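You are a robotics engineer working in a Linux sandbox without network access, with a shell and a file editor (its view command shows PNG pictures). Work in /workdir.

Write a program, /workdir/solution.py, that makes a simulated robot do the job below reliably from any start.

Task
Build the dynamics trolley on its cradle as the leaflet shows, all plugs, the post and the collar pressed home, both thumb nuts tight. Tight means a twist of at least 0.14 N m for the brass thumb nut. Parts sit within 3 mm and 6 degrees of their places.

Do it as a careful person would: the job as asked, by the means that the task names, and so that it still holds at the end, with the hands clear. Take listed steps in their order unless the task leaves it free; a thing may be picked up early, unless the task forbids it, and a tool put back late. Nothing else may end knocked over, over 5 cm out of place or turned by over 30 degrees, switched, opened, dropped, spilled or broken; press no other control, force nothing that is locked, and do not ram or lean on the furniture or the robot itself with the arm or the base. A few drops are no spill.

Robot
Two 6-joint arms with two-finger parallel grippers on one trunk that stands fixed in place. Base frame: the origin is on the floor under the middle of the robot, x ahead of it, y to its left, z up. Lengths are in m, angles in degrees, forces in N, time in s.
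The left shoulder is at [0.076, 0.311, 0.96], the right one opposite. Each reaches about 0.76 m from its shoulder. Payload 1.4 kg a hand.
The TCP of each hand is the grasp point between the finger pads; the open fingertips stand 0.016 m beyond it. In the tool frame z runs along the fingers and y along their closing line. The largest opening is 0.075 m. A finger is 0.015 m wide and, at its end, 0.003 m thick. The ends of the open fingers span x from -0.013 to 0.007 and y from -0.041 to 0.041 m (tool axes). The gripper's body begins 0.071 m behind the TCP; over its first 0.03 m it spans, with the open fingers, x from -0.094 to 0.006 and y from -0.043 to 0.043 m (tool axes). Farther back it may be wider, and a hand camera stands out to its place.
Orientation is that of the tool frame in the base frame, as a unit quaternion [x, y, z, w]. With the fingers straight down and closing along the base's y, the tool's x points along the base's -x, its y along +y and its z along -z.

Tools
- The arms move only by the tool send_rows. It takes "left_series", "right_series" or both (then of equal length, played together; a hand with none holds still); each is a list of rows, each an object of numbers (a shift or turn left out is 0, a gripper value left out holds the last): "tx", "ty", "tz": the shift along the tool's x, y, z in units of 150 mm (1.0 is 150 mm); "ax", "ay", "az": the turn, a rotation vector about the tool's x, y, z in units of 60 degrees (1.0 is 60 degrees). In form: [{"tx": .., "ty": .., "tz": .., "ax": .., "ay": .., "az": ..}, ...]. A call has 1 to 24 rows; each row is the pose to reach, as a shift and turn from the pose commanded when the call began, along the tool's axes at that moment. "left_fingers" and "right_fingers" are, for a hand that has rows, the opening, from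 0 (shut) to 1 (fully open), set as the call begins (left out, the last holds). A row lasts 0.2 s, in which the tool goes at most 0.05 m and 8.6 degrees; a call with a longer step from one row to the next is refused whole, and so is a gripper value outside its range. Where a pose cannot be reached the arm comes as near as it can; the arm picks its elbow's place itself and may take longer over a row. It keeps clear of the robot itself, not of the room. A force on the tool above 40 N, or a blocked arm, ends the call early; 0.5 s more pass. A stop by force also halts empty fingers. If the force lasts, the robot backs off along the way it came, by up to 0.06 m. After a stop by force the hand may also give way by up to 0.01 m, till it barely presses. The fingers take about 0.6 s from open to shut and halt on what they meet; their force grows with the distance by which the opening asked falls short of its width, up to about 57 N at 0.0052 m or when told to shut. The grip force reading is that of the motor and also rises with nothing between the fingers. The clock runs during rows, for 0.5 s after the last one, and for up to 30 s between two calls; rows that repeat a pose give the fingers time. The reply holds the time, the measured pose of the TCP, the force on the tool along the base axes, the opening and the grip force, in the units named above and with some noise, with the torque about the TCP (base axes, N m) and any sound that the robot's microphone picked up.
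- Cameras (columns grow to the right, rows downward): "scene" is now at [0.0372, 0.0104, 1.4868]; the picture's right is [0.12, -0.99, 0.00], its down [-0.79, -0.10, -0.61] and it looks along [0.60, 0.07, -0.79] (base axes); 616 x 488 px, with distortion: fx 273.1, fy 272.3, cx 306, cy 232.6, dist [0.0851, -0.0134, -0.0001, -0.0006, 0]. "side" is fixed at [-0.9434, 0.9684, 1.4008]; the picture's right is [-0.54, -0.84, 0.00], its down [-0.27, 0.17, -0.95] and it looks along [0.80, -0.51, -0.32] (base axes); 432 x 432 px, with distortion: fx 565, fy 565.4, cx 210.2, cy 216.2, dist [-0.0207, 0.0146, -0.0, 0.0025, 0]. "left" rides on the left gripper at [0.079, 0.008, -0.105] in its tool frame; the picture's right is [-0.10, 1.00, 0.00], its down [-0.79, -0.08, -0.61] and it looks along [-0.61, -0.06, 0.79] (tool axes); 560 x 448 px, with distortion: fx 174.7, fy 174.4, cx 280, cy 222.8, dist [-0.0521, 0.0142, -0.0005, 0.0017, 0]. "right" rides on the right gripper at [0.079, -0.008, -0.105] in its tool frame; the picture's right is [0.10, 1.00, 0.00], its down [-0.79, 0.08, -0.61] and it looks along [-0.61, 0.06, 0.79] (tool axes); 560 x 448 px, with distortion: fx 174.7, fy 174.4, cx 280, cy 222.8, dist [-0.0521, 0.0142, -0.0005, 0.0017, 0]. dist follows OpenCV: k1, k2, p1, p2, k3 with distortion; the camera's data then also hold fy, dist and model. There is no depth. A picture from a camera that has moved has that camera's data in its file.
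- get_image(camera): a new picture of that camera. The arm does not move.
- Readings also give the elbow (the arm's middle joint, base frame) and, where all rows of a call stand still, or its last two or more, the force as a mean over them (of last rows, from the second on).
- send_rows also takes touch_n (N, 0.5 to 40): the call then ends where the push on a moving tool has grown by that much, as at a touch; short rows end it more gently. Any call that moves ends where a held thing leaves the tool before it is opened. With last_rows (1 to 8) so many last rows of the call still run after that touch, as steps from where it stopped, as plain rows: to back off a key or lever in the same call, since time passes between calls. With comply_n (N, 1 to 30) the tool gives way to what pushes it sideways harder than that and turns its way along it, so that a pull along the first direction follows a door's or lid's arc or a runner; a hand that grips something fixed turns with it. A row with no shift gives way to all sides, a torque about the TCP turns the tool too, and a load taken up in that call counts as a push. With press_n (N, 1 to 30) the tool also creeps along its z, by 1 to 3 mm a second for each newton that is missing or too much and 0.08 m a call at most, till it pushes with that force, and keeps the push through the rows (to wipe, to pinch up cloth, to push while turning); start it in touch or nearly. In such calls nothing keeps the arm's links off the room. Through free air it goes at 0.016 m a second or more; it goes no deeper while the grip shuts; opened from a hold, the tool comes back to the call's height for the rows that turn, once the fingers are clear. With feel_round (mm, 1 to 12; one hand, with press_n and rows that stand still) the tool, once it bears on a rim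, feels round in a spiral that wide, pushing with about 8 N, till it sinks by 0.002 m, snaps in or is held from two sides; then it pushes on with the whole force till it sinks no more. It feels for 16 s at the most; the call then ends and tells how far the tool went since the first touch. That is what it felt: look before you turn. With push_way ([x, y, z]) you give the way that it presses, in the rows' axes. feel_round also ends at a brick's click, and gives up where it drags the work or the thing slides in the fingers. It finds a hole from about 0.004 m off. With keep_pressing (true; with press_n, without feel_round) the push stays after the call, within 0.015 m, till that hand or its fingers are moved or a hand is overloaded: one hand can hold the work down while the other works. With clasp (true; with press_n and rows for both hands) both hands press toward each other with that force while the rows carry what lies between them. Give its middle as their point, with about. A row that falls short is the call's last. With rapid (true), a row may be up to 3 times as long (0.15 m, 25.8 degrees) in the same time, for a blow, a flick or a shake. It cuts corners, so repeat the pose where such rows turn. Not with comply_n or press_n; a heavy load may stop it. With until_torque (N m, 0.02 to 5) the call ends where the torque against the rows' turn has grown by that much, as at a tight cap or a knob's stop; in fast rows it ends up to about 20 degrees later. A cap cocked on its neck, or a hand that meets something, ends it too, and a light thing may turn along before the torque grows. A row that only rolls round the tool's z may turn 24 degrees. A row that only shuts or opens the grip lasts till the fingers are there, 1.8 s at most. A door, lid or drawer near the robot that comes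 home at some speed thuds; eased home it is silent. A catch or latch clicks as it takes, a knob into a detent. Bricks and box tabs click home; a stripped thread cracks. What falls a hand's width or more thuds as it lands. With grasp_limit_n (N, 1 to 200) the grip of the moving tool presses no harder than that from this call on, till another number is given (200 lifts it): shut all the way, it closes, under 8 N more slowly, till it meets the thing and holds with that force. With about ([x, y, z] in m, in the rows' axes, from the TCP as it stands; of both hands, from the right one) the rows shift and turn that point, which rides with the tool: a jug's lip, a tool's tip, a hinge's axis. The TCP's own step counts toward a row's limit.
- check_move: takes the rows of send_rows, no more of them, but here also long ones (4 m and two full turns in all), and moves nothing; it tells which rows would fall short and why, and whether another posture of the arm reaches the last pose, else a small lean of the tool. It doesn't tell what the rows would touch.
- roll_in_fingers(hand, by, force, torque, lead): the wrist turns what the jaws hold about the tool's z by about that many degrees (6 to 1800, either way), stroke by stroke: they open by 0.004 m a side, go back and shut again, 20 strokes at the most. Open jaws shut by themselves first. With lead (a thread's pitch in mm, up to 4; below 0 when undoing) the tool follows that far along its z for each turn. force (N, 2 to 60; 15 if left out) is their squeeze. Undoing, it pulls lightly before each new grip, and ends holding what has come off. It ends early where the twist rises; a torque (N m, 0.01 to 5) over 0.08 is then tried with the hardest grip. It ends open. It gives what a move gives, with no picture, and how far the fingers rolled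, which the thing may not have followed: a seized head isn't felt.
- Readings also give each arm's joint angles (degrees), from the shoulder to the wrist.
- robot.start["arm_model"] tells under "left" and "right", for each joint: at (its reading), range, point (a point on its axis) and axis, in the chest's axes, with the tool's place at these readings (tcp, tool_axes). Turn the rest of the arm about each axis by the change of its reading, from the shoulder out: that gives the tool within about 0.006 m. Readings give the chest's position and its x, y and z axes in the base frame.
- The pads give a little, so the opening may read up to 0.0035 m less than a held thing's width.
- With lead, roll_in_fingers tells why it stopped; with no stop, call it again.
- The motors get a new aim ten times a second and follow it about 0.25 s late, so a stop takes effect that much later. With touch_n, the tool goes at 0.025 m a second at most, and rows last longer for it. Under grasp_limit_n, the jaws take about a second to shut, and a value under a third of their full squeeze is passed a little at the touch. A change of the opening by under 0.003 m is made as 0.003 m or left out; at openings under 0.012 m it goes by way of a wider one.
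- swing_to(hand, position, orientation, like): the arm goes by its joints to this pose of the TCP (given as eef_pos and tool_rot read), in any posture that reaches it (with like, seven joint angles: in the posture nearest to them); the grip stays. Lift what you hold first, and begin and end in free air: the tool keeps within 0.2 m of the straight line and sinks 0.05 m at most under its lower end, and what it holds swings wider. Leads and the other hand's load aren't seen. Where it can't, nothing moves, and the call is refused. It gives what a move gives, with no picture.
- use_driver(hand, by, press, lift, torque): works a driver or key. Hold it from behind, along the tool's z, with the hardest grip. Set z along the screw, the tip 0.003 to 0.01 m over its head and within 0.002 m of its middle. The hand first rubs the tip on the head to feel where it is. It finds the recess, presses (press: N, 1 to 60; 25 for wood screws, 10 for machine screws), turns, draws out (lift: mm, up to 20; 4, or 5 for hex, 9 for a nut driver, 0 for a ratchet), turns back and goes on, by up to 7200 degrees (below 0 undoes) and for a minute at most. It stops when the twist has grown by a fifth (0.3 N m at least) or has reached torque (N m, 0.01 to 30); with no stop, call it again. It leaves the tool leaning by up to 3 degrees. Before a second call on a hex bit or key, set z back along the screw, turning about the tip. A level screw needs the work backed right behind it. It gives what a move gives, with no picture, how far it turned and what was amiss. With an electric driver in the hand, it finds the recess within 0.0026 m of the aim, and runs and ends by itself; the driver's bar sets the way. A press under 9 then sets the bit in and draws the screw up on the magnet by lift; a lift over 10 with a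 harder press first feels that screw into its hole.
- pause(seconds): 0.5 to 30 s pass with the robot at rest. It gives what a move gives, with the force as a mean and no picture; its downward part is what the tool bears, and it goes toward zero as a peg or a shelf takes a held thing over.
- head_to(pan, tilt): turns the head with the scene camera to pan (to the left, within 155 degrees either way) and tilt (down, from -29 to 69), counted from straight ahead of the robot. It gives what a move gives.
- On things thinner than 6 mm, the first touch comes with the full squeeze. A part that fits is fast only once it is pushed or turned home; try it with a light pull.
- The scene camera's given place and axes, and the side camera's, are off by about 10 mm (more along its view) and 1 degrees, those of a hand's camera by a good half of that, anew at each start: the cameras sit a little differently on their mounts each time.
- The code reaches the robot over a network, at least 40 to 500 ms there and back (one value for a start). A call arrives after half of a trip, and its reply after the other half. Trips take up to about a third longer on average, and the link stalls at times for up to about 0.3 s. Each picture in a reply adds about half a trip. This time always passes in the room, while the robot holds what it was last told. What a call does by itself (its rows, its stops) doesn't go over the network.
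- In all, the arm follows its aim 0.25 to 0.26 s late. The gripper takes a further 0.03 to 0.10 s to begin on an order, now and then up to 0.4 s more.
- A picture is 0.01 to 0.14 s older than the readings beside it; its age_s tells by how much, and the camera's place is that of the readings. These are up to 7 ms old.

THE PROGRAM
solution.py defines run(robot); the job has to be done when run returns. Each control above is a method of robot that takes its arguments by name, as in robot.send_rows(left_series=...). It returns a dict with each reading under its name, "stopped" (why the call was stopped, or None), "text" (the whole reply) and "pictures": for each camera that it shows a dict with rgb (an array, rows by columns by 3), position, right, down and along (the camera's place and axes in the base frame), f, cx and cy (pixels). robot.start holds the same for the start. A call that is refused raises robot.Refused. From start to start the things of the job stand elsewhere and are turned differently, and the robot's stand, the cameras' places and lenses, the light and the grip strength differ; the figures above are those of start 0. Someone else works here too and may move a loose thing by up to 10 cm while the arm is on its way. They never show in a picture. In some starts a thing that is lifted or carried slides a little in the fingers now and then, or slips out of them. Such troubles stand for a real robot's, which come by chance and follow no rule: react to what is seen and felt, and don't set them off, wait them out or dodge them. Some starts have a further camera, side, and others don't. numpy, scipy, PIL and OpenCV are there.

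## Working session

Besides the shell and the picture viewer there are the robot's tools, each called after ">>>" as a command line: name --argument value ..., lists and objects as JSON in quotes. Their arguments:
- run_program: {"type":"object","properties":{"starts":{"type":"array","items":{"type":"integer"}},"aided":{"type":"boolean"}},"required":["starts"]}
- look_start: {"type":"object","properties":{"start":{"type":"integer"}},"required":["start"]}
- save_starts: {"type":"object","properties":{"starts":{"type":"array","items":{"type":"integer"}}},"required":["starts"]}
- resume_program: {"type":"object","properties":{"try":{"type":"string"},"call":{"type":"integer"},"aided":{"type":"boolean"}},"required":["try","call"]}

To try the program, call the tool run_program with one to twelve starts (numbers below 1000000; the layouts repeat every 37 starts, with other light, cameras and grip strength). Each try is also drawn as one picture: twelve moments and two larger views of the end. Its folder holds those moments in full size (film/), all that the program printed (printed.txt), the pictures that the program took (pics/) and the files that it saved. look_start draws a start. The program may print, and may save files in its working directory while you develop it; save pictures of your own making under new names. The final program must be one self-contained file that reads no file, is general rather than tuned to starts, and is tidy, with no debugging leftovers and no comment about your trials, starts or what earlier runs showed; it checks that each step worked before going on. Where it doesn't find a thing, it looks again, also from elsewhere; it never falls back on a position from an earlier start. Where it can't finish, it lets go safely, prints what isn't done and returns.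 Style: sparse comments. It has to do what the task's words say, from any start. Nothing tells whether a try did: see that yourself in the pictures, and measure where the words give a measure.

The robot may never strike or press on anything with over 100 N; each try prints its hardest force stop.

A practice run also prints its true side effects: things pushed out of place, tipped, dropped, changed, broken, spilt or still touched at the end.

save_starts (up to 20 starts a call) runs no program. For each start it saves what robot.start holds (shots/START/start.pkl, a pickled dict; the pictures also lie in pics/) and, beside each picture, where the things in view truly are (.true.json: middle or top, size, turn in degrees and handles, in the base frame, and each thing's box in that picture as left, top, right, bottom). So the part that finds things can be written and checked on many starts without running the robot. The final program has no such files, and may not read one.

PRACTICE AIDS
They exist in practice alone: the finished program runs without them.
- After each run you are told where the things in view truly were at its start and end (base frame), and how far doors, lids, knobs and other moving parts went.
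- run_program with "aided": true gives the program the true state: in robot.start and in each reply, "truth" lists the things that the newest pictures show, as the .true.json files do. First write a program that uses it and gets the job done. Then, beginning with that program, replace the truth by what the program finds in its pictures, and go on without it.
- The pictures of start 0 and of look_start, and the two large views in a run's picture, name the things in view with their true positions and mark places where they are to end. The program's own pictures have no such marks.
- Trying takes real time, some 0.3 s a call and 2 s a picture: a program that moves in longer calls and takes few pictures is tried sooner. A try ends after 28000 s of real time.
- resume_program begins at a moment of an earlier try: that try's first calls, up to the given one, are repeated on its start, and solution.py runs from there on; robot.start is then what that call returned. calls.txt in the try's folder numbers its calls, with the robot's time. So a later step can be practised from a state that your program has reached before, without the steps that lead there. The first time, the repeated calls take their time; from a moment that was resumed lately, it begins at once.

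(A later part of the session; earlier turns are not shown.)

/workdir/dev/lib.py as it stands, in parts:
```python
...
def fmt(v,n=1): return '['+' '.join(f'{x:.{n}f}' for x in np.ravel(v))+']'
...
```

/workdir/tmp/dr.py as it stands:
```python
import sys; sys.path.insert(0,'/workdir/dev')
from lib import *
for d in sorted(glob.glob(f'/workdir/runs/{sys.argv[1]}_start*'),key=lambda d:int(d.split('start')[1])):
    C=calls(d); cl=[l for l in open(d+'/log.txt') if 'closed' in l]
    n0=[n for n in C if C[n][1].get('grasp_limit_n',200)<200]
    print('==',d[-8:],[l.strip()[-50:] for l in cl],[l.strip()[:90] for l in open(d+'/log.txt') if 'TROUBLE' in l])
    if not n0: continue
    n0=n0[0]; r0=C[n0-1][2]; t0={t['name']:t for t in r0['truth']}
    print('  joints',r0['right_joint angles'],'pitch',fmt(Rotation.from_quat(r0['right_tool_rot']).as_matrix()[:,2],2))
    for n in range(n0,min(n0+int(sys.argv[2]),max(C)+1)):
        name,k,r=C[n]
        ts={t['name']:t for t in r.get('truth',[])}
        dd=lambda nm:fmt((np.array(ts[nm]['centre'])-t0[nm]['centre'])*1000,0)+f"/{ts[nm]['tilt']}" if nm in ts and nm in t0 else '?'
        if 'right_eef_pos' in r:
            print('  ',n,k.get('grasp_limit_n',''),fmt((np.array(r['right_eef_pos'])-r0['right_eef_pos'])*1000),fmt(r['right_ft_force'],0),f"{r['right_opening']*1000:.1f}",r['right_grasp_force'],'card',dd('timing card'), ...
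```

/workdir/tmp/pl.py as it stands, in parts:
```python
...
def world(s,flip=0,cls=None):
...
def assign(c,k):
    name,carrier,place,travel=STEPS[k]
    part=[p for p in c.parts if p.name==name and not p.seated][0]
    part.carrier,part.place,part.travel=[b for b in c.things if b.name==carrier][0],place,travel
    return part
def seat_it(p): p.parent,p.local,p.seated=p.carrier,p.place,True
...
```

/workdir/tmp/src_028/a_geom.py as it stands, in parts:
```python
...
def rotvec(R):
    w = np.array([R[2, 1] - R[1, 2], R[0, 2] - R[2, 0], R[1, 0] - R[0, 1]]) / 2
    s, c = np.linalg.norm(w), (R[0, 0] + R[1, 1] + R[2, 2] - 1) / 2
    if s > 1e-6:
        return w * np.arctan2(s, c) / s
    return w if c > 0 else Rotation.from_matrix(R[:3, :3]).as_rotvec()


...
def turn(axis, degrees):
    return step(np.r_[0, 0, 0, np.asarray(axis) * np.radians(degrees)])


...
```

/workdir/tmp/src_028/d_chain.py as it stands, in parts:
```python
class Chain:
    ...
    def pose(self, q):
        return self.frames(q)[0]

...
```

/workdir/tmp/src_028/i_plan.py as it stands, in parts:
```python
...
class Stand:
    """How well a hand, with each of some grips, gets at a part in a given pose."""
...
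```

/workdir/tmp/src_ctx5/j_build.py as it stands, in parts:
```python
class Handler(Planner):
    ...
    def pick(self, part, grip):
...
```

>>> run_program --starts '[30,9,14,67,46,43,104,83,88]' --aided true

```text
start 30: the program ran to its end; ended at 88 s after 53 calls; force stops 0; side effects: none; picture: runs/031_start30/film.png
truly, at the start (base frame, m): wheel set middle [0.491, 0.499, 0.785], turned -91.0 degrees; wheel set middle [0.491, 0.421, 0.785], turned -91.0 degrees; ballast block middle [0.601, 0.483, 0.772], turned -91.0 degrees; trolley deck middle [0.666, 0.422, 0.779], turned -91.0 degrees; brass mass middle [0.493, -0.138, 0.776], turned -171.0 degrees; brass mass middle [0.506, -0.217, 0.776], turned -171.0 degrees; red mass middle [0.519, -0.296, 0.777], turned -171.0 degrees; timing card middle [0.639, -0.195, 0.789], turned -81.0 degrees; axle keeper middle [0.46, 0.341, 0.764], turned -91.0 degrees; brass thumb nut middle [0.418, -0.145, 0.769], turned -171.0 degrees; axle keeper middle [0.473, 0.27, 0.749], turned 29.0 degrees; brass thumb nut middle [0.428, -0.209, 0.769], turned -171.0 degrees; mass post middle [0.445, -0.313, 0.778], turned -171.0 degrees; grip collar middle [0.437, -0.264, 0.769], turned -171.0 degrees; card clip middle [0.561, -0.122, 0.773], turned -81.0 degrees; red buffer middle [0.587, -0.279, 0.766], turned -81.0 degrees
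truly, at the end (base frame, m): wheel set middle [0.491, 0.499, 0.785], turned -91.0 degrees; wheel set middle [0.491, 0.421, 0.785], turned -91.0 degrees; ballast block middle [0.601, 0.483, 0.772], turned -91.0 degrees; trolley deck middle [0.666, 0.422, 0.779], turned -91.0 degrees; brass mass middle [0.491, -0.138, 0.776], turned -171.0 degrees; brass mass middle [0.504, -0.217, 0.776], turned -171.0 degrees; red mass middle [0.517, -0.296, 0.777], turned -171.0 degrees; timing card middle [0.696, -0.197, 0.741], turned -81.0 degrees; axle keeper middle [0.46, 0.341, 0.764], turned -91.0 degrees; brass thumb nut middle [0.417, -0.145, 0.769], turned -171.0 degrees; axle keeper middle [0.473, 0.27, 0.749], turned 29.0 degrees; brass thumb nut middle [0.427, -0.209, 0.769], turned -171.0 degrees; mass post middle [0.443, -0.313, 0.778], turned -171.0 degrees; grip collar middle [0.436, -0.264, 0.769], turned -171.0 degrees; card clip middle [0.56, -0.122, 0.773], turned -81.0 degrees; red buffer middle [0.585, -0.28, 0.766], turned -81.0 degrees
lib.Trouble: card failed

start 9: the program ran to its end; ended at 80 s after 35 calls; force stops 0; side effects: tr card is still touched; picture: runs/031_start9/film.png
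truly, at the start (base frame, m): wheel set middle [0.448, 0.379, 0.785], turned -91.0 degrees; wheel set middle [0.446, 0.301, 0.785], turned -91.0 degrees; ballast block middle [0.557, 0.36, 0.772], turned -91.0 degrees; trolley deck middle [0.621, 0.299, 0.779], turned -91.0 degrees; brass mass middle [0.504, -0.232, 0.776], turned -173.0 degrees; brass mass middle [0.514, -0.312, 0.776], turned -173.0 degrees; red mass middle [0.525, -0.391, 0.777], turned -173.0 degrees; timing card middle [0.648, -0.294, 0.789], turned -83.0 degrees; axle keeper middle [0.414, 0.221, 0.764], turned -91.0 degrees; brass thumb nut middle [0.429, -0.237, 0.769], turned -173.0 degrees; axle keeper middle [0.431, 0.163, 0.749], turned 175.0 degrees; brass thumb nut middle [0.437, -0.301, 0.769], turned -173.0 degrees; mass post middle [0.451, -0.405, 0.778], turned -173.0 degrees; grip collar middle [0.444, -0.356, 0.769], turned -173.0 degrees; card clip middle [0.573, -0.218, 0.773], turned -83.0 degrees; red buffer middle [0.593, -0.376, 0.766], turned -83.0 degrees
truly, at the end (base frame, m): wheel set middle [0.448, 0.379, 0.785], turned -91.0 degrees; wheel set middle [0.446, 0.301, 0.785], turned -91.0 degrees; ballast block middle [0.557, 0.36, 0.772], turned -91.0 degrees; trolley deck middle [0.621, 0.299, 0.779], turned -91.0 degrees; brass mass middle [0.489, -0.226, 0.776], turned -169.0 degrees; brass mass middle [0.504, -0.305, 0.776], turned -169.0 degrees; red mass middle [0.52, -0.383, 0.777], turned -169.0 degrees; timing card middle [0.656, -0.282, 0.84], turned -78.0 degrees; axle keeper middle [0.414, 0.221, 0.764], turned -91.0 degrees; brass thumb nut middle [0.414, -0.236, 0.769], turned -169.0 degrees; axle keeper middle [0.431, 0.163, 0.749], turned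 175.0 degrees; brass thumb nut middle [0.427, -0.299, 0.769], turned -169.0 degrees; mass post middle [0.447, -0.402, 0.778], turned -169.0 degrees; grip collar middle [0.437, -0.353, 0.769], turned -169.0 degrees; card clip middle [0.557, -0.208, 0.773], turned -79.0 degrees; red buffer middle [0.587, -0.364, 0.766], turned -79.0 degrees
#35 80s DONE

start 14: the program ran to its end; ended at 100 s after 51 calls; force stops 0; side effects: none; picture: runs/031_start14/film.png
truly, at the start (base frame, m): wheel set middle [0.506, 0.447, 0.785], turned -96.0 degrees; wheel set middle [0.497, 0.369, 0.785], turned -96.0 degrees; ballast block middle [0.614, 0.419, 0.772], turned -96.0 degrees; trolley deck middle [0.672, 0.352, 0.779], turned -96.0 degrees; brass mass middle [0.538, -0.191, 0.776], turned -172.0 degrees; brass mass middle [0.548, -0.27, 0.776], turned -172.0 degrees; red mass middle [0.559, -0.35, 0.777], turned -172.0 degrees; timing card middle [0.682, -0.252, 0.789], turned -82.0 degrees; axle keeper middle [0.459, 0.292, 0.764], turned -96.0 degrees; brass thumb nut middle [0.463, -0.196, 0.769], turned -172.0 degrees; axle keeper middle [0.518, 0.286, 0.764], turned -96.0 degrees; brass thumb nut middle [0.471, -0.261, 0.769], turned -172.0 degrees; mass post middle [0.486, -0.365, 0.778], turned -172.0 degrees; grip collar middle [0.479, -0.315, 0.769], turned -172.0 degrees; card clip middle [0.606, -0.177, 0.773], turned -82.0 degrees; red buffer middle [0.628, -0.335, 0.766], turned -82.0 degrees
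truly, at the end (base frame, m): wheel set middle [0.506, 0.447, 0.785], turned -96.0 degrees; wheel set middle [0.497, 0.369, 0.785], turned -96.0 degrees; ballast block middle [0.614, 0.419, 0.772], turned -96.0 degrees; trolley deck middle [0.672, 0.352, 0.779], turned -96.0 degrees; brass mass middle [0.539, -0.191, 0.776], turned -172.0 degrees; brass mass middle [0.55, -0.27, 0.776], turned -172.0 degrees; red mass middle [0.561, -0.349, 0.777], turned -172.0 degrees; timing card middle [0.751, -0.252, 0.741], turned -82.0 degrees; axle keeper middle [0.459, 0.292, 0.764], turned -96.0 degrees; brass thumb nut middle [0.464, -0.196, 0.769], turned -172.0 degrees; axle keeper middle [0.518, 0.286, 0.764], turned -96.0 degrees; brass thumb nut middle [0.473, -0.261, 0.769], turned -172.0 degrees; mass post middle [0.487, -0.365, 0.778], turned -172.0 degrees; grip collar middle [0.481, -0.315, 0.769], turned -172.0 degrees; card clip middle [0.608, -0.176, 0.773], turned -82.0 degrees; red buffer middle [0.63, -0.334, 0.766], turned -82.0 degrees
lib.Trouble: card failed

start 67: the program ran to its end; ended at 96 s after 61 calls; force stops 0; side effects: none; picture: runs/031_start67/film.png
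truly, at the start (base frame, m): wheel set middle [0.491, 0.499, 0.785], turned -91.0 degrees; wheel set middle [0.491, 0.421, 0.785], turned -91.0 degrees; ballast block middle [0.601, 0.483, 0.772], turned -91.0 degrees; trolley deck middle [0.666, 0.422, 0.779], turned -91.0 degrees; brass mass middle [0.493, -0.138, 0.776], turned -171.0 degrees; brass mass middle [0.506, -0.217, 0.776], turned -171.0 degrees; red mass middle [0.519, -0.296, 0.777], turned -171.0 degrees; timing card middle [0.639, -0.195, 0.789], turned -81.0 degrees; axle keeper middle [0.46, 0.341, 0.764], turned -91.0 degrees; brass thumb nut middle [0.418, -0.145, 0.769], turned -171.0 degrees; axle keeper middle [0.473, 0.27, 0.749], turned 29.0 degrees; brass thumb nut middle [0.428, -0.209, 0.769], turned -171.0 degrees; mass post middle [0.445, -0.313, 0.778], turned -171.0 degrees; grip collar middle [0.437, -0.264, 0.769], turned -171.0 degrees; card clip middle [0.561, -0.122, 0.773], turned -81.0 degrees; red buffer middle [0.587, -0.279, 0.766], turned -81.0 degrees
truly, at the end (base frame, m): wheel set middle [0.491, 0.499, 0.785], turned -91.0 degrees; wheel set middle [0.491, 0.421, 0.785], turned -91.0 degrees; ballast block middle [0.601, 0.483, 0.772], turned -91.0 degrees; trolley deck middle [0.666, 0.422, 0.779], turned -91.0 degrees; brass mass middle [0.493, -0.138, 0.776], turned -171.0 degrees; brass mass middle [0.506, -0.217, 0.776], turned -171.0 degrees; red mass middle [0.518, -0.296, 0.777], turned -171.0 degrees; timing card middle [0.701, -0.195, 0.741], turned -76.0 degrees; axle keeper middle [0.46, 0.341, 0.764], turned -91.0 degrees; brass thumb nut middle [0.418, -0.145, 0.769], turned -171.0 degrees; axle keeper middle [0.473, 0.27, 0.749], turned 29.0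 degrees; brass thumb nut middle [0.428, -0.209, 0.769], turned -171.0 degrees; mass post middle [0.445, -0.313, 0.778], turned -171.0 degrees; grip collar middle [0.437, -0.264, 0.769], turned -171.0 degrees; card clip middle [0.561, -0.122, 0.773], turned -81.0 degrees; red buffer middle [0.587, -0.279, 0.766], turned -81.0 degrees
lib.Trouble: card failed

start 46: the program ran to its end; ended at 67 s after 33 calls; force stops 0; side effects: tr card is still touched; picture: runs/031_start46/film.png
truly, at the start (base frame, m): wheel set middle [0.448, 0.379, 0.785], turned -91.0 degrees; wheel set middle [0.446, 0.301, 0.785], turned -91.0 degrees; ballast block middle [0.557, 0.36, 0.772], turned -91.0 degrees; trolley deck middle [0.621, 0.299, 0.779], turned -91.0 degrees; brass mass middle [0.504, -0.232, 0.776], turned -173.0 degrees; brass mass middle [0.514, -0.312, 0.776], turned -173.0 degrees; red mass middle [0.525, -0.391, 0.777], turned -173.0 degrees; timing card middle [0.648, -0.294, 0.789], turned -83.0 degrees; axle keeper middle [0.414, 0.221, 0.764], turned -91.0 degrees; brass thumb nut middle [0.429, -0.237, 0.769], turned -173.0 degrees; axle keeper middle [0.431, 0.163, 0.749], turned 175.0 degrees; brass thumb nut middle [0.437, -0.301, 0.769], turned -173.0 degrees; mass post middle [0.451, -0.405, 0.778], turned -173.0 degrees; grip collar middle [0.444, -0.356, 0.769], turned -173.0 degrees; card clip middle [0.573, -0.218, 0.773], turned -83.0 degrees; red buffer middle [0.593, -0.376, 0.766], turned -83.0 degrees
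truly, at the end (base frame, m): wheel set middle [0.448, 0.379, 0.785], turned -91.0 degrees; wheel set middle [0.446, 0.301, 0.785], turned -91.0 degrees; ballast block middle [0.557, 0.36, 0.772], turned -91.0 degrees; trolley deck middle [0.621, 0.299, 0.779], turned -91.0 degrees; brass mass middle [0.494, -0.229, 0.776], turned -171.0 degrees; brass mass middle [0.507, -0.308, 0.776], turned -171.0 degrees; red mass middle [0.52, -0.387, 0.777], turned -171.0 degrees; timing card middle [0.653, -0.291, 0.873], turned -81.0 degrees; axle keeper middle [0.414, 0.221, 0.764], turned -91.0 degrees; brass thumb nut middle [0.42, -0.236, 0.769], turned -171.0 degrees; axle keeper middle [0.431, 0.163, 0.749], turned 175.0 degrees; brass thumb nut middle [0.43, -0.3, 0.769], turned -171.0 degrees; mass post middle [0.447, -0.403, 0.778], turned -172.0 degrees; grip collar middle [0.439, -0.354, 0.769], turned -171.0 degrees; card clip middle [0.563, -0.212, 0.773], turned -81.0 degrees; red buffer middle [0.588, -0.37, 0.766], turned -80.0 degrees
#33 67s DONE

start 43: the program ran to its end; ended at 80 s after 38 calls; force stops 0; side effects: tr card is still touched; picture: runs/031_start43/film.png
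truly, at the start (base frame, m): wheel set middle [0.423, 0.441, 0.785], turned -90.0 degrees; wheel set middle [0.423, 0.363, 0.785], turned -90.0 degrees; ballast block middle [0.533, 0.425, 0.772], turned -90.0 degrees; trolley deck middle [0.598, 0.365, 0.779], turned -90.0 degrees; brass mass middle [0.473, -0.185, 0.776], turned 180.0 degrees; brass mass middle [0.473, -0.265, 0.776], turned 180.0 degrees; red mass middle [0.473, -0.345, 0.777], turned 180.0 degrees; timing card middle [0.608, -0.265, 0.789], turned -90.0 degrees; axle keeper middle [0.403, 0.508, 0.749], turned -149.0 degrees; brass thumb nut middle [0.398, -0.18, 0.769], turned 180.0 degrees; axle keeper middle [0.549, 0.221, 0.749], turned -167.0 degrees; brass thumb nut middle [0.398, -0.245, 0.769], turned 180.0 degrees; mass post middle [0.398, -0.35, 0.778], turned 180.0 degrees; grip collar middle [0.398, -0.3, 0.769], turned 180.0 degrees; card clip middle [0.543, -0.18, 0.773], turned -90.0 degrees; red buffer middle [0.543, -0.34, 0.766], turned -90.0 degrees
truly, at the end (base frame, m): wheel set middle [0.423, 0.441, 0.785], turned -90.0 degrees; wheel set middle [0.423, 0.363, 0.785], turned -90.0 degrees; ballast block middle [0.533, 0.425, 0.772], turned -90.0 degrees; trolley deck middle [0.598, 0.365, 0.779], turned -90.0 degrees; brass mass middle [0.472, -0.185, 0.776], turned 180.0 degrees; brass mass middle [0.472, -0.265, 0.776], turned 180.0 degrees; red mass middle [0.472, -0.345, 0.777], turned 180.0 degrees; timing card middle [0.613, -0.263, 0.849], turned -89.0 degrees; axle keeper middle [0.403, 0.508, 0.749], turned -149.0 degrees; brass thumb nut middle [0.397, -0.18, 0.769], turned 180.0 degrees; axle keeper middle [0.549, 0.221, 0.749], turned -167.0 degrees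; brass thumb nut middle [0.397, -0.245, 0.769], turned 180.0 degrees; mass post middle [0.397, -0.35, 0.778], turned 180.0 degrees; grip collar middle [0.397, -0.3, 0.769], turned 180.0 degrees; card clip middle [0.542, -0.18, 0.773], turned -90.0 degrees; red buffer middle [0.542, -0.34, 0.766], turned -90.0 degrees
#38 80s DONE

start 104: the program ran to its end; ended at 93 s after 51 calls; force stops 0; side effects: none; picture: runs/031_start104/film.png
truly, at the start (base frame, m): wheel set middle [0.491, 0.499, 0.785], turned -91.0 degrees; wheel set middle [0.491, 0.421, 0.785], turned -91.0 degrees; ballast block middle [0.601, 0.483, 0.772], turned -91.0 degrees; trolley deck middle [0.666, 0.422, 0.779], turned -91.0 degrees; brass mass middle [0.493, -0.138, 0.776], turned -171.0 degrees; brass mass middle [0.506, -0.217, 0.776], turned -171.0 degrees; red mass middle [0.519, -0.296, 0.777], turned -171.0 degrees; timing card middle [0.639, -0.195, 0.789], turned -81.0 degrees; axle keeper middle [0.46, 0.341, 0.764], turned -91.0 degrees; brass thumb nut middle [0.418, -0.145, 0.769], turned -171.0 degrees; axle keeper middle [0.473, 0.27, 0.749], turned 29.0 degrees; brass thumb nut middle [0.428, -0.209, 0.769], turned -171.0 degrees; mass post middle [0.445, -0.313, 0.778], turned -171.0 degrees; grip collar middle [0.437, -0.264, 0.769], turned -171.0 degrees; card clip middle [0.561, -0.122, 0.773], turned -81.0 degrees; red buffer middle [0.587, -0.279, 0.766], turned -81.0 degrees
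truly, at the end (base frame, m): wheel set middle [0.491, 0.499, 0.785], turned -91.0 degrees; wheel set middle [0.491, 0.421, 0.785], turned -91.0 degrees; ballast block middle [0.601, 0.483, 0.772], turned -91.0 degrees; trolley deck middle [0.666, 0.422, 0.779], turned -91.0 degrees; brass mass middle [0.493, -0.138, 0.776], turned -171.0 degrees; brass mass middle [0.506, -0.217, 0.776], turned -171.0 degrees; red mass middle [0.518, -0.296, 0.777], turned -171.0 degrees; timing card middle [0.725, -0.191, 0.741], turned -95.0 degrees; axle keeper middle [0.46, 0.341, 0.764], turned -91.0 degrees; brass thumb nut middle [0.418, -0.145, 0.769], turned -171.0 degrees; axle keeper middle [0.473, 0.27, 0.749], turned 29.0 degrees; brass thumb nut middle [0.428, -0.209, 0.769], turned -171.0 degrees; mass post middle [0.445, -0.313, 0.778], turned -171.0 degrees; grip collar middle [0.437, -0.264, 0.769], turned -171.0 degrees; card clip middle [0.561, -0.122, 0.773], turned -81.0 degrees; red buffer middle [0.587, -0.279, 0.766], turned -81.0 degrees
lib.Trouble: card failed

start 83: the program ran to its end; ended at 87 s after 37 calls; force stops 0; side effects: tr card is still touched; picture: runs/031_start83/film.png
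truly, at the start (base frame, m): wheel set middle [0.448, 0.379, 0.785], turned -91.0 degrees; wheel set middle [0.446, 0.301, 0.785], turned -91.0 degrees; ballast block middle [0.557, 0.36, 0.772], turned -91.0 degrees; trolley deck middle [0.621, 0.299, 0.779], turned -91.0 degrees; brass mass middle [0.504, -0.232, 0.776], turned -173.0 degrees; brass mass middle [0.514, -0.312, 0.776], turned -173.0 degrees; red mass middle [0.525, -0.391, 0.777], turned -173.0 degrees; timing card middle [0.648, -0.294, 0.789], turned -83.0 degrees; axle keeper middle [0.414, 0.221, 0.764], turned -91.0 degrees; brass thumb nut middle [0.429, -0.237, 0.769], turned -173.0 degrees; axle keeper middle [0.431, 0.163, 0.749], turned 175.0 degrees; brass thumb nut middle [0.437, -0.301, 0.769], turned -173.0 degrees; mass post middle [0.451, -0.405, 0.778], turned -173.0 degrees; grip collar middle [0.444, -0.356, 0.769], turned -173.0 degrees; card clip middle [0.573, -0.218, 0.773], turned -83.0 degrees; red buffer middle [0.593, -0.376, 0.766], turned -83.0 degrees
truly, at the end (base frame, m): wheel set middle [0.448, 0.379, 0.785], turned -91.0 degrees; wheel set middle [0.446, 0.301, 0.785], turned -91.0 degrees; ballast block middle [0.557, 0.36, 0.772], turned -91.0 degrees; trolley deck middle [0.621, 0.299, 0.779], turned -91.0 degrees; brass mass middle [0.504, -0.232, 0.776], turned -173.0 degrees; brass mass middle [0.514, -0.311, 0.776], turned -173.0 degrees; red mass middle [0.524, -0.391, 0.777], turned -173.0 degrees; timing card middle [0.651, -0.29, 0.854], turned -82.0 degrees; axle keeper middle [0.414, 0.221, 0.764], turned -91.0 degrees; brass thumb nut middle [0.429, -0.237, 0.769], turned -173.0 degrees; axle keeper middle [0.431, 0.163, 0.749], turned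 175.0 degrees; brass thumb nut middle [0.437, -0.301, 0.769], turned -173.0 degrees; mass post middle [0.451, -0.405, 0.778], turned -173.0 degrees; grip collar middle [0.444, -0.356, 0.769], turned -173.0 degrees; card clip middle [0.573, -0.218, 0.773], turned -83.0 degrees; red buffer middle [0.593, -0.376, 0.766], turned -83.0 degrees
#37 87s DONE

start 88: the program ran to its end; ended at 104 s after 53 calls; force stops 0; side effects: none; picture: runs/031_start88/film.png
truly, at the start (base frame, m): wheel set middle [0.506, 0.447, 0.785], turned -96.0 degrees; wheel set middle [0.497, 0.369, 0.785], turned -96.0 degrees; ballast block middle [0.614, 0.419, 0.772], turned -96.0 degrees; trolley deck middle [0.672, 0.352, 0.779], turned -96.0 degrees; brass mass middle [0.538, -0.191, 0.776], turned -172.0 degrees; brass mass middle [0.548, -0.27, 0.776], turned -172.0 degrees; red mass middle [0.559, -0.35, 0.777], turned -172.0 degrees; timing card middle [0.682, -0.252, 0.789], turned -82.0 degrees; axle keeper middle [0.459, 0.292, 0.764], turned -96.0 degrees; brass thumb nut middle [0.463, -0.196, 0.769], turned -172.0 degrees; axle keeper middle [0.518, 0.286, 0.764], turned -96.0 degrees; brass thumb nut middle [0.471, -0.261, 0.769], turned -172.0 degrees; mass post middle [0.486, -0.365, 0.778], turned -172.0 degrees; grip collar middle [0.479, -0.315, 0.769], turned -172.0 degrees; card clip middle [0.606, -0.177, 0.773], turned -82.0 degrees; red buffer middle [0.628, -0.335, 0.766], turned -82.0 degrees
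truly, at the end (base frame, m): wheel set middle [0.506, 0.447, 0.785], turned -96.0 degrees; wheel set middle [0.497, 0.369, 0.785], turned -96.0 degrees; ballast block middle [0.614, 0.419, 0.772], turned -96.0 degrees; trolley deck middle [0.672, 0.352, 0.779], turned -96.0 degrees; brass mass middle [0.54, -0.191, 0.776], turned -172.0 degrees; brass mass middle [0.55, -0.27, 0.776], turned -172.0 degrees; red mass middle [0.561, -0.349, 0.777], turned -172.0 degrees; timing card middle [0.745, -0.242, 0.741], turned -87.0 degrees; axle keeper middle [0.459, 0.292, 0.764], turned -96.0 degrees; brass thumb nut middle [0.465, -0.196, 0.769], turned -172.0 degrees; axle keeper middle [0.518, 0.286, 0.764], turned -96.0 degrees; brass thumb nut middle [0.473, -0.26, 0.769], turned -172.0 degrees; mass post middle [0.488, -0.364, 0.778], turned -172.0 degrees; grip collar middle [0.481, -0.315, 0.769], turned -172.0 degrees; card clip middle [0.608, -0.176, 0.773], turned -82.0 degrees; red buffer middle [0.63, -0.334, 0.766], turned -82.0 degrees
lib.Trouble: card failed
```

```bash
cd /workdir; python3 tmp/dr.py 031 11 | cut -c1-220
```

```text
== 1_start9 [' 65s   closed 2.4/4.1 [1.1 4.8 -0.9][-1.1 0.1 0.2]'] []
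  joints [7.3, 64.7, 0.0, 41.4, 53.6, 89.6, -85.6] pitch [0.34 0.05 -0.94]
   27 4 [-0.1 -0.6 -0.8] [-2 0 -1] 6.8 0.0 card [0 0 0]/0 board [0 0 0]/0 
   28  [-4.2 -1.4 -1.2] [-4 -0 -0] 2.4 25.7 card [-2 -1 0]/5 board [0 0 0]/0 
   29  [-6.4 1.9 1.0] [-9 -3 -5] 2.2 25.1 card [-4 2 1]/5 board [-4 2 0]/0 
   30  [-8.1 2.8 5.0] [-3 -1 -7] 2.2 24.5 card [-6 4 3]/6 board [-6 4 1]/0 
   31  [-10.8 1.7 10.5] [-9 -2 -5] 2.0 22.8 card [-9 6 6]/10 board [-10 6 0]/0 
   32  [-10.0 1.2 11.7] [-7 -1 -3] 1.8 21.9 card [-9 6 8]/11 board [-10 6 0]/0 
   33  [-11.7 -0.9 20.7] [-8 -3 -5] 1.5 21.2 card [-13 8 12]/17 board [-16 10 0]/0 
   34  [3.3 1.4 66.2] [6 1 -1] 1.3 20.1 card [7 12 55]/23 board [-16 10 0]/0 
   35 200 [1.3 -0.1 57.7] [-3 -1 -2] 1.3 19.8 card [5 11 47]/22 board [-16 10 0]/0 
== _start14 ['69s   closed 4.2/6.6 [0.4 3.4 -4.2][-1.2 -0.1 0.7]'] ['#33 76s TROUBLE Trouble the right arm stopped: stopped in row 5 (right hand): the held thi', '#37 81s TROUBLE Trouble no hand gets at the card draw96<<
  joints [8.4, 61.2, 0.0, 54.5, 34.3, 79.2, -89.3] pitch [0.46 0.26 -0.85]
   28 4 [0.1 -1.0 0.5] [-4 -0 -0] 10.2 0.1 card [1 0 1]/3 board [0 0 0]/0 
   29  [-5.1 -1.9 2.1] [-3 0 1] 4.2 7.3 card [-1 0 2]/7 board [2 1 0]/0 
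   30  [-4.3 -0.5 3.8] [-4 -0 -3] 4.2 8.4 card [-1 0 2]/7 board [2 1 0]/0 
   31  [-7.0 -1.5 10.6] [-1 -2 -3] 3.9 5.4 card [-2 0 9]/10 board [2 1 0]/0 
   32  [-5.0 -0.7 14.8] [-0 0 -2] 4.2 6.8 card [-1 -1 12]/8 board [2 1 0]/0 
   33  [-0.9 -1.0 30.8] [0 -0 -1] 0.0 45.1 card [69 0 -48]/90 board [2 1 0]/0 
   34  [-0.9 -1.0 30.7] [-0 -0 -0] 0.0 44.5 card [69 0 -48]/90 board [2 1 0]/0 
   35  [-0.9 -1.0 30.7] [-1 -1 -0] 0.0 44.1 card [69 0 -48]/90 board [2 1 0]/0 
   36  [-0.8 -1.2 30.8] [-2 -1 1] 0.0 44.2 card [69 0 -48]/90 board [2 1 0]/0 
   37  [-0.7 -1.4 30.9] [-2 -0 -0] 0.0 44.5 card [69 0 -48]/90 board [2 1 0]/0 
   38  [-0.8 -1.6 31.0] [-1 -0 -1] 0.0 45.3 card [69 0 -48]/90 board [2 1 0]/0 
== _start30 ['0 58s   closed 5.0/5.7 [1.2 0.0 0.1][-0.0 0.2 0.3]'] ['#35 68s TROUBLE Trouble the right arm stopped: stopped in row 8 (right hand): the held thi', '#39 72s TROUBLE Trouble no hand gets at the card draw96<<
  joints [10.8, 59.3, 0.0, 57.0, 41.2, 89.8, -86.9] pitch [0.37 0.07 -0.92]
   29 4 [0.4 -0.6 0.1] [-4 -0 -1] 10.1 0.2 card [0 0 0]/0 board [0 0 0]/0 
   30  [0.0 -0.6 0.1] [-4 -1 -0] 5.0 4.2 card [-1 -1 1]/3 board [0 0 0]/0 
   31  [-3.4 0.2 2.0] [0 0 -4] 4.0 7.4 card [-4 -1 1]/5 board [-1 0 0]/0 
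   32  [-4.0 1.1 4.3] [1 0 -4] 3.8 7.3 card [-4 0 2]/5 board [-1 0 0]/0 
   33  [-4.9 0.6 9.5] [4 2 -4] 3.8 6.5 card [-4 1 4]/7 board [-1 0 0]/0 
   34  [-6.2 4.7 16.0] [1 0 -5] 3.5 5.0 card [-5 3 7]/11 board [-1 0 0]/0 
   35  [-0.9 1.8 42.8] [0 0 0] 0.0 40.8 card [57 -2 -48]/90 board [-1 0 0]/0 
   36  [-0.9 1.8 42.7] [0 0 1] 0.0 41.5 card [57 -2 -48]/90 board [-1 0 0]/0 
   37  [-0.9 1.8 42.7] [0 -0 1] 0.0 41.1 card [57 -2 -48]/90 board [-1 0 0]/0 
   38  [-0.8 1.7 42.8] [-1 -0 0] 0.0 40.4 card [57 -2 -48]/90 board [-1 0 0]/0 
   39  [-0.7 1.6 42.8] [-1 -0 -2] 0.0 40.0 card [57 -2 -48]/90 board [-1 0 0]/0 
== _start43 ['8s   closed 1.5/3.4 [-0.3 -2.4 -3.2][0.5 -0.0 0.1]'] []
  joints [0.1, 62.6, 0.0, 48.1, 59.0, 81.7, 88.3] pitch [0.18 0.14 -0.97]
   30 2 [1.5 -0.8 2.7] [-2 -0 0] 6.6 0.0 card [0 0 0]/0 board [0 0 0]/0 
   31  [-3.0 -0.6 2.7] [-8 0 -3] 1.5 24.7 card [-2 0 1]/5 board [0 0 0]/0 
   32  [-3.2 -0.1 2.5] [-8 -0 1] 1.5 24.9 card [-2 0 1]/5 board [0 0 0]/0 
   33  [-3.6 -1.7 6.7] [-2 -1 -6] 1.5 24.0 card [-3 -1 2]/5 board [-1 -1 0]/0 
   34  [-3.5 0.4 22.2] [0 0 -3] 1.4 23.5 card [-1 2 17]/9 board [-1 0 0]/0 
   35  [-0.5 0.4 34.4] [-2 0 -2] 1.4 23.3 card [3 2 30]/10 board [-1 0 0]/0 
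   36  [0.0 0.6 45.7] [-9 0 -1] 1.4 23.2 card [4 2 42]/10 board [-1 0 0]/0 
   37  [-0.2 0.5 60.0] [-8 1 -0] 1.4 23.4 card [3 2 57]/10 board [-1 0 0]/0 
   38 200 [1.1 -0.8 63.8] [5 -0 1] 1.4 23.1 card [5 2 60]/11 board [-1 0 0]/0 
== _start46 [' 55s   closed 3.0/4.1 [0.6 3.8 1.2][-0.6 -0.0 0.2]'] []
  joints [7.2, 64.8, 0.0, 41.2, 53.8, 89.3, -85.2] pitch [0.34 0.06 -0.94]
   26 2 [-3.5 -0.5 -3.1] [-3 1 0] 3.0 20.2 card [-2 -1 0]/5 board [0 0 0]/0 
   27  [-3.3 1.2 -3.2] [-6 0 0] 2.7 19.3 card [-2 -1 1]/5 board [0 0 0]/0 
   28  [-6.8 2.4 1.4] [-3 -1 -8] 2.7 18.9 card [-6 4 2]/5 board [-6 3 0]/0 
   29  [0.0 1.0 34.2] [-2 -2 -2] 1.8 3.4 card [4 2 33]/16 board [-10 6 0]/0 
   30  [-0.1 1.2 29.5] [8 2 -0] 1.8 3.6 card [4 2 28]/16 board [-10 6 0]/0 
   31  [-1.5 0.3 45.1] [-6 -1 0] 1.8 3.6 card [1 2 45]/16 board [-10 6 0]/0 
   32  [0.6 0.1 77.2] [-2 -1 -2] 1.8 3.5 card [2 2 75]/17 board [-10 6 0]/0 
   33 200 [3.0 -0.7 86.3] [-2 -0 1] 0.9 56.7 card [6 3 84]/19 board [-10 6 0]/0 
== _start67 ['57s   closed 21.7/4.9 [1.8 6.3 5.3][-0.7 -0.4 0.5]', ' 74s   closed 3.9/4.9 [0.3 2.1 -0.4][-0.3 0.0 0.3]'] ['#27 57s TROUBLE Trouble the right fingers do not get to the card close_on54<ease_out103<dr', '#45
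  joints [7.1, 64.3, 0.0, 44.4, 53.6, 78.4, -91.1] pitch [0.27 0.24 -0.93]
   40 2 [-0.1 -0.5 -0.5] [5 1 0] 9.4 0.0 card [0 0 0]/3 board [0 0 0]/0 
   41  [-1.7 -0.8 -0.3] [-0 0 -0] 3.9 6.2 card [-1 0 -1]/5 board [0 0 0]/0 
   42  [-2.3 0.8 2.8] [-3 0 -2] 3.9 5.4 card [-1 1 0]/5 board [0 0 0]/0 
   43  [-4.4 3.3 12.9] [-2 1 -3] 3.7 4.2 card [-2 3 5]/9 board [0 0 0]/0 
   44  [-5.6 2.7 22.4] [2 0 -2] 3.3 2.6 card [-2 0 10]/14 board [0 0 0]/0 
   45  [-1.8 2.2 38.5] [1 -1 -0] 0.0 40.3 card [63 1 -49]/90 board [0 0 0]/0 
   46  [-1.8 2.3 38.5] [-1 -0 1] 0.0 40.8 card [63 1 -49]/90 board [0 0 0]/0 
   47  [-1.8 2.3 38.5] [-1 1 0] 0.0 40.6 card [63 1 -49]/90 board [0 0 0]/0 
   48  [-1.4 2.6 41.4] [-7 -1 -1] 0.0 40.7 card [63 1 -49]/90 board [0 0 0]/0 
   49  [-1.2 3.1 42.4] [5 1 2] 0.0 40.9 card [63 1 -49]/90 board [0 0 0]/0 
   50  [-1.2 3.3 42.9] [-1 -1 -1] 0.0 40.4 card [63 1 -49]/90 board [0 0 0]/0 
== _start83 [' 74s   closed 2.6/4.1 [1.3 2.4 -1.8][-0.8 0.2 0.2]'] []
  joints [7.5, 64.3, 0.0, 42.7, 52.9, 89.6, -85.0] pitch [0.34 0.05 -0.94]
   30 4 [-2.6 -1.4 1.1] [-1 1 0] 2.6 40.2 card [-2 -1 0]/5 board [0 0 0]/0 
   31  [-1.2 -0.5 1.2] [-9 -2 0] 2.6 7.1 card [-2 -1 1]/5 board [0 0 0]/0 
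   32  [-1.5 -1.0 16.1] [6 1 -0] 2.6 6.6 card [-2 0 11]/6 board [0 0 0]/0 
   33  [3.3 -1.1 23.7] [-7 -2 -0] 1.8 2.5 card [6 1 21]/15 board [0 0 0]/0 
   34  [4.6 -0.6 32.4] [-6 -1 -0] 1.8 2.5 card [6 2 29]/15 board [0 0 0]/0 
   35  [3.6 -0.3 43.8] [-4 -1 -0] 1.8 2.7 card [3 3 39]/15 board [0 0 0]/0 
   36  [-2.3 -0.2 60.3] [-4 -1 -2] 1.8 2.4 card [-2 3 55]/15 board [0 0 0]/0 
   37 200 [1.6 -0.2 69.8] [2 1 0] 1.0 56.0 card [3 4 65]/16 board [0 0 0]/0 
== _start88 ['2s   closed 5.0/6.6 [-0.5 3.7 -3.6][-1.0 -0.3 0.9]'] ['#35 79s TROUBLE Trouble the right arm stopped: stopped in row 6 (right hand): the held thi', '#39 84s TROUBLE Trouble no hand gets at the card draw96<<
  joints [8.2, 61.5, 0.0, 54.4, 34.3, 79.3, -89.2] pitch [0.46 0.25 -0.85]
   31 4 [0.1 -0.5 -0.1] [-1 -0 -0] 11.1 0.0 card [0 0 1]/0 board [0 0 0]/0 
   32  [-4.6 -1.7 2.6] [-0 1 2] 5.0 7.8 card [-1 0 3]/8 board [2 1 0]/0 
   33  [-4.1 -1.3 3.2] [-9 -2 1] 5.0 7.1 card [-1 0 4]/8 board [2 1 0]/0 
   34  [-1.8 -1.5 8.7] [-1 -1 -2] 4.8 5.5 card [1 -1 5]/6 board [2 1 0]/0 
   35  [5.0 -1.1 27.0] [-0 -1 -0] 0.0 34.5 card [63 10 -48]/90 board [2 1 0]/0 
   36  [5.0 -1.1 26.9] [0 -1 0] 0.0 34.9 card [63 10 -48]/90 board [2 1 0]/0 
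   37  [5.0 -1.1 26.9] [-1 -0 -1] 0.0 35.3 card [63 10 -48]/90 board [2 1 0]/0 
   38  [5.1 -1.2 27.0] [-3 -0 -0] 0.0 34.8 card [63 10 -48]/90 board [2 1 0]/0 
   39  [5.1 -1.3 27.1] [1 -0 0] 0.0 34.7 card [63 10 -48]/90 board [2 1 0]/0 
   40  [5.1 -1.3 27.1] [1 0 0] 0.0 35.1 card [63 10 -48]/90 board [2 1 0]/0 
   41  [5.1 -1.3 27.2] [0 -0 0] 0.0 34.7 card [63 10 -48]/90 board [2 1 0]/0 
== start104 ['64s   closed 3.8/5.7 [0.4 3.3 -3.6][-0.8 0.1 -0.1]'] ['#33 70s TROUBLE Trouble the right arm stopped: stopped in row 6 (right hand): the held thi', '#37 75s TROUBLE Trouble no hand gets at the card draw96<<
  joints [10.9, 59.6, 0.0, 56.6, 41.1, 90.0, -87.6] pitch [0.38 0.07 -0.92]
   29 4 [0.2 -0.2 0.0] [2 0 -0] 11.1 0.0 card [0 0 0]/0 board [0 0 0]/0 
   30  [-4.5 -1.1 0.8] [2 0 2] 3.8 8.0 card [-2 -1 0]/5 board [0 0 0]/0 
   31  [-4.0 -1.5 1.0] [-8 -1 0] 3.6 7.3 card [-2 -1 1]/5 board [0 0 0]/0 
   32  [-2.5 0.7 6.4] [-1 -0 -3] 3.6 7.4 card [-1 -1 4]/3 board [0 0 0]/0 
   33  [-0.2 -0.7 20.8] [1 1 -2] 0.0 40.6 card [86 4 -44]/81 board [0 0 0]/0 
   34  [-0.6 -1.0 20.1] [0 1 -1] 0.0 40.5 card [86 4 -48]/90 board [0 0 0]/0 
   35  [-0.7 -1.0 20.1] [0 -0 1] 0.0 41.2 card [86 4 -48]/90 board [0 0 0]/0 
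   36  [-0.5 -1.6 20.3] [-0 -1 0] 0.0 40.9 card [86 4 -48]/90 board [0 0 0]/0 
   37  [-0.4 -1.5 20.3] [-2 -0 -1] 0.0 40.2 card [86 4 -48]/90 board [0 0 0]/0 
   38  [-0.3 -1.5 20.4] [-2 -0 -1] 0.0 40.6 card [86 4 -48]/90 board [0 0 0]/0 
   39  [-0.3 -1.5 20.5] [-2 -0 -1] 0.0 41.2 card [86 4 -48]/90 board [0 0 0]/0 
```

```bash
cd /workdir
cat > tmp/q1.py <<'EOF'
from pl import *
for s in range(37):
    c=world(s,0,Builder); card=[p for p in c.parts if p.name=='card'][0]; b=card.parent
    for k in range(16): seat_it(assign(c,k))
    poses,widths,costs,_=card.kind.grips; hand=c.hands[1]
    def room(shift,yaw):
        old=b.local.copy(); b.local=at(-shift)@old@turn(EZ,yaw)
        S=Stand(c,hand,card,card.pose,poses,widths,24,.5); r=np.where(S.costs<np.inf,S.room,-9).max(); b.local=old; return r
    need=[next((sh for sh in range(0,200,10) if room(sh,yaw)>8),999) for yaw in (0,-15,15,-25,25)]
    print(s,c.cradle.pose[:2,3].round(-1),'card',fmt(card.pose[:2,3],0),'yaw',round(np.degrees(rotvec(card.pose)[2])),'room',round(room(0,0)),'shift needed at yaw 0,-15,15,-25,25:',need,flush=True)
EOF
cd tmp; OMP_NUM_THREADS=1 timeout 500 python3 q1.py; ls ../runs/028_start57/pics | tail -5; ls ../runs/028_start57/ov | tail -30
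```

```text
0 [540. 100.] card [578 -221] yaw -93 room 17 shift needed at yaw 0,-15,15,-25,25: [0, 0, 20, 0, 10]
1 [440. -50.] card [521 -354] yaw -86 room 35 shift needed at yaw 0,-15,15,-25,25: [0, 0, 0, 0, 0]
2 [590.  50.] card [628 -262] yaw -94 room -9 shift needed at yaw 0,-15,15,-25,25: [50, 0, 60, 0, 40]
3 [490. 100.] card [569 -212] yaw -84 room 8 shift needed at yaw 0,-15,15,-25,25: [0, 0, 0, 0, 0]
4 [440. -50.] card [505 -362] yaw -84 room 38 shift needed at yaw 0,-15,15,-25,25: [0, 0, 0, 0, 0]
5 [ 540. -100.] card [617 -404] yaw -89 room -9 shift needed at yaw 0,-15,15,-25,25: [30, 60, 0, 50, 0]
6 [540.  50.] card [608 -265] yaw -90 room -9 shift needed at yaw 0,-15,15,-25,25: [40, 0, 30, 0, 0]
7 [440.  50.] card [490 -274] yaw -93 room 35 shift needed at yaw 0,-15,15,-25,25: [0, 0, 0, 0, 0]
8 [490.  50.] card [542 -252] yaw -79 room 25 shift needed at yaw 0,-15,15,-25,25: [0, 0, 0, 0, 0]
9 [590.   0.] card [648 -294] yaw -83 room -9 shift needed at yaw 0,-15,15,-25,25: [70, 70, 20, 50, 0]
10 [490.  50.] card [526 -260] yaw -89 room 28 shift needed at yaw 0,-15,15,-25,25: [0, 0, 0, 0, 0]
11 [590.  50.] card [654 -268] yaw -93 room -9 shift needed at yaw 0,-15,15,-25,25: [80, 30, 80, 0, 50]
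12 [490.  50.] card [551 -255] yaw -87 room 22 shift needed at yaw 0,-15,15,-25,25: [0, 0, 0, 0, 0]
13 [ 490. -100.] card [532 -409] yaw -87 room 36 shift needed at yaw 0,-15,15,-25,25: [0, 0, 0, 0, 0]
14 [590.  50.] card [682 -252] yaw -82 room -9 shift needed at yaw 0,-15,15,-25,25: [110, 100, 80, 70, 30]
15 [590. -50.] card [652 -372] yaw -90 room -9 shift needed at yaw 0,-15,15,-25,25: [80, 90, 30, 60, 0]
16 [590.   0.] card [668 -304] yaw -84 room -9 shift needed at yaw 0,-15,15,-25,25: [90, 90, 40, 70, 0]
17 [540. 100.] card [584 -203] yaw -86 room -9 shift needed at yaw 0,-15,15,-25,25: [20, 0, 20, 0, 0]
18 [490. -50.] card [560 -363] yaw -91 room 20 shift needed at yaw 0,-15,15,-25,25: [0, 0, 0, 0, 0]
19 [490.  -0.] card [541 -318] yaw -91 room 25 shift needed at yaw 0,-15,15,-25,25: [0, 0, 0, 0, 0]
20 [540.  50.] card [622 -269] yaw -88 room -9 shift needed at yaw 0,-15,15,-25,25: [50, 20, 30, 0, 0]
21 [590. -50.] card [680 -375] yaw -93 room -9 shift needed at yaw 0,-15,15,-25,25: [110, 110, 70, 80, 10]
22 [440.  50.] card [536 -261] yaw -88 room 26 shift needed at yaw 0,-15,15,-25,25: [0, 0, 0, 0, 0]
23 [440. 100.] card [525 -213] yaw -91 room 34 shift needed at yaw 0,-15,15,-25,25: [0, 0, 0, 0, 0]
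24 [440. -50.] card [534 -347] yaw -84 room 34 shift needed at yaw 0,-15,15,-25,25: [0, 0, 0, 0, 0]
25 [490.  50.] card [527 -251] yaw -82 room 28 shift needed at yaw 0,-15,15,-25,25: [0, 0, 0, 0, 0]
26 [440.  -0.] card [482 -295] yaw -84 room 37 shift needed at yaw 0,-15,15,-25,25: [0, 0, 0, 0, 0]
27 [440. -50.] card [497 -358] yaw -88 room 36 shift needed at yaw 0,-15,15,-25,25: [0, 0, 0, 0, 0]
28 [490. -50.] card [580 -358] yaw -89 room 7 shift needed at yaw 0,-15,15,-25,25: [10, 10, 0, 0, 0]
29 [540. -50.] card [630 -351] yaw -86 room -9 shift needed at yaw 0,-15,15,-25,25: [50, 60, 0, 50, 0]
30 [590. 100.] card [639 -195] yaw -81 room -9 shift needed at yaw 0,-15,15,-25,25: [80, 40, 60, 10, 20]
31 [540. 100.] card [637 -209] yaw -89 room -9 shift needed at yaw 0,-15,15,-25,25: [60, 10, 80, 0, 60]
32 [540. -50.] card [567 -369] yaw -88 room 21 shift needed at yaw 0,-15,15,-25,25: [0, 0, 0, 0, 0]
33 [590. -50.] card [643 -365] yaw -89 room -9 shift needed at yaw 0,-15,15,-25,25: [70, 80, 20, 50, 0]
34 [540. 100.] card [588 -195] yaw -87 room -9 shift needed at yaw 0,-15,15,-25,25: [20, 0, 30, 0, 10]
35 [590.  -0.] card [631 -300] yaw -86 room -9 shift needed at yaw 0,-15,15,-25,25: [60, 50, 20, 20, 0]
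36 [490.   0.] card [544 -325] yaw -94 room 24 shift needed at yaw 0,-15,15,-25,25: [0, 0, 0, 0, 0]
904_left.png
932_left.json
932_left.png
954_left.json
954_left.png
2017.jpg
2032.jpg
2042.jpg
2051.jpg
2053.jpg
2061.jpg
2068.jpg
2069.jpg
2071.jpg
2072.jpg
2079.jpg
2080.jpg
2083.jpg
2084.jpg
2088.jpg
2089.jpg
2091.jpg
2092.jpg
2101.jpg
2102.jpg
2105.jpg
2106.jpg
2112.jpg
2113.jpg
2115.jpg
2116.jpg
2123.jpg
2126.jpg
2130.jpg
2131.jpg
```

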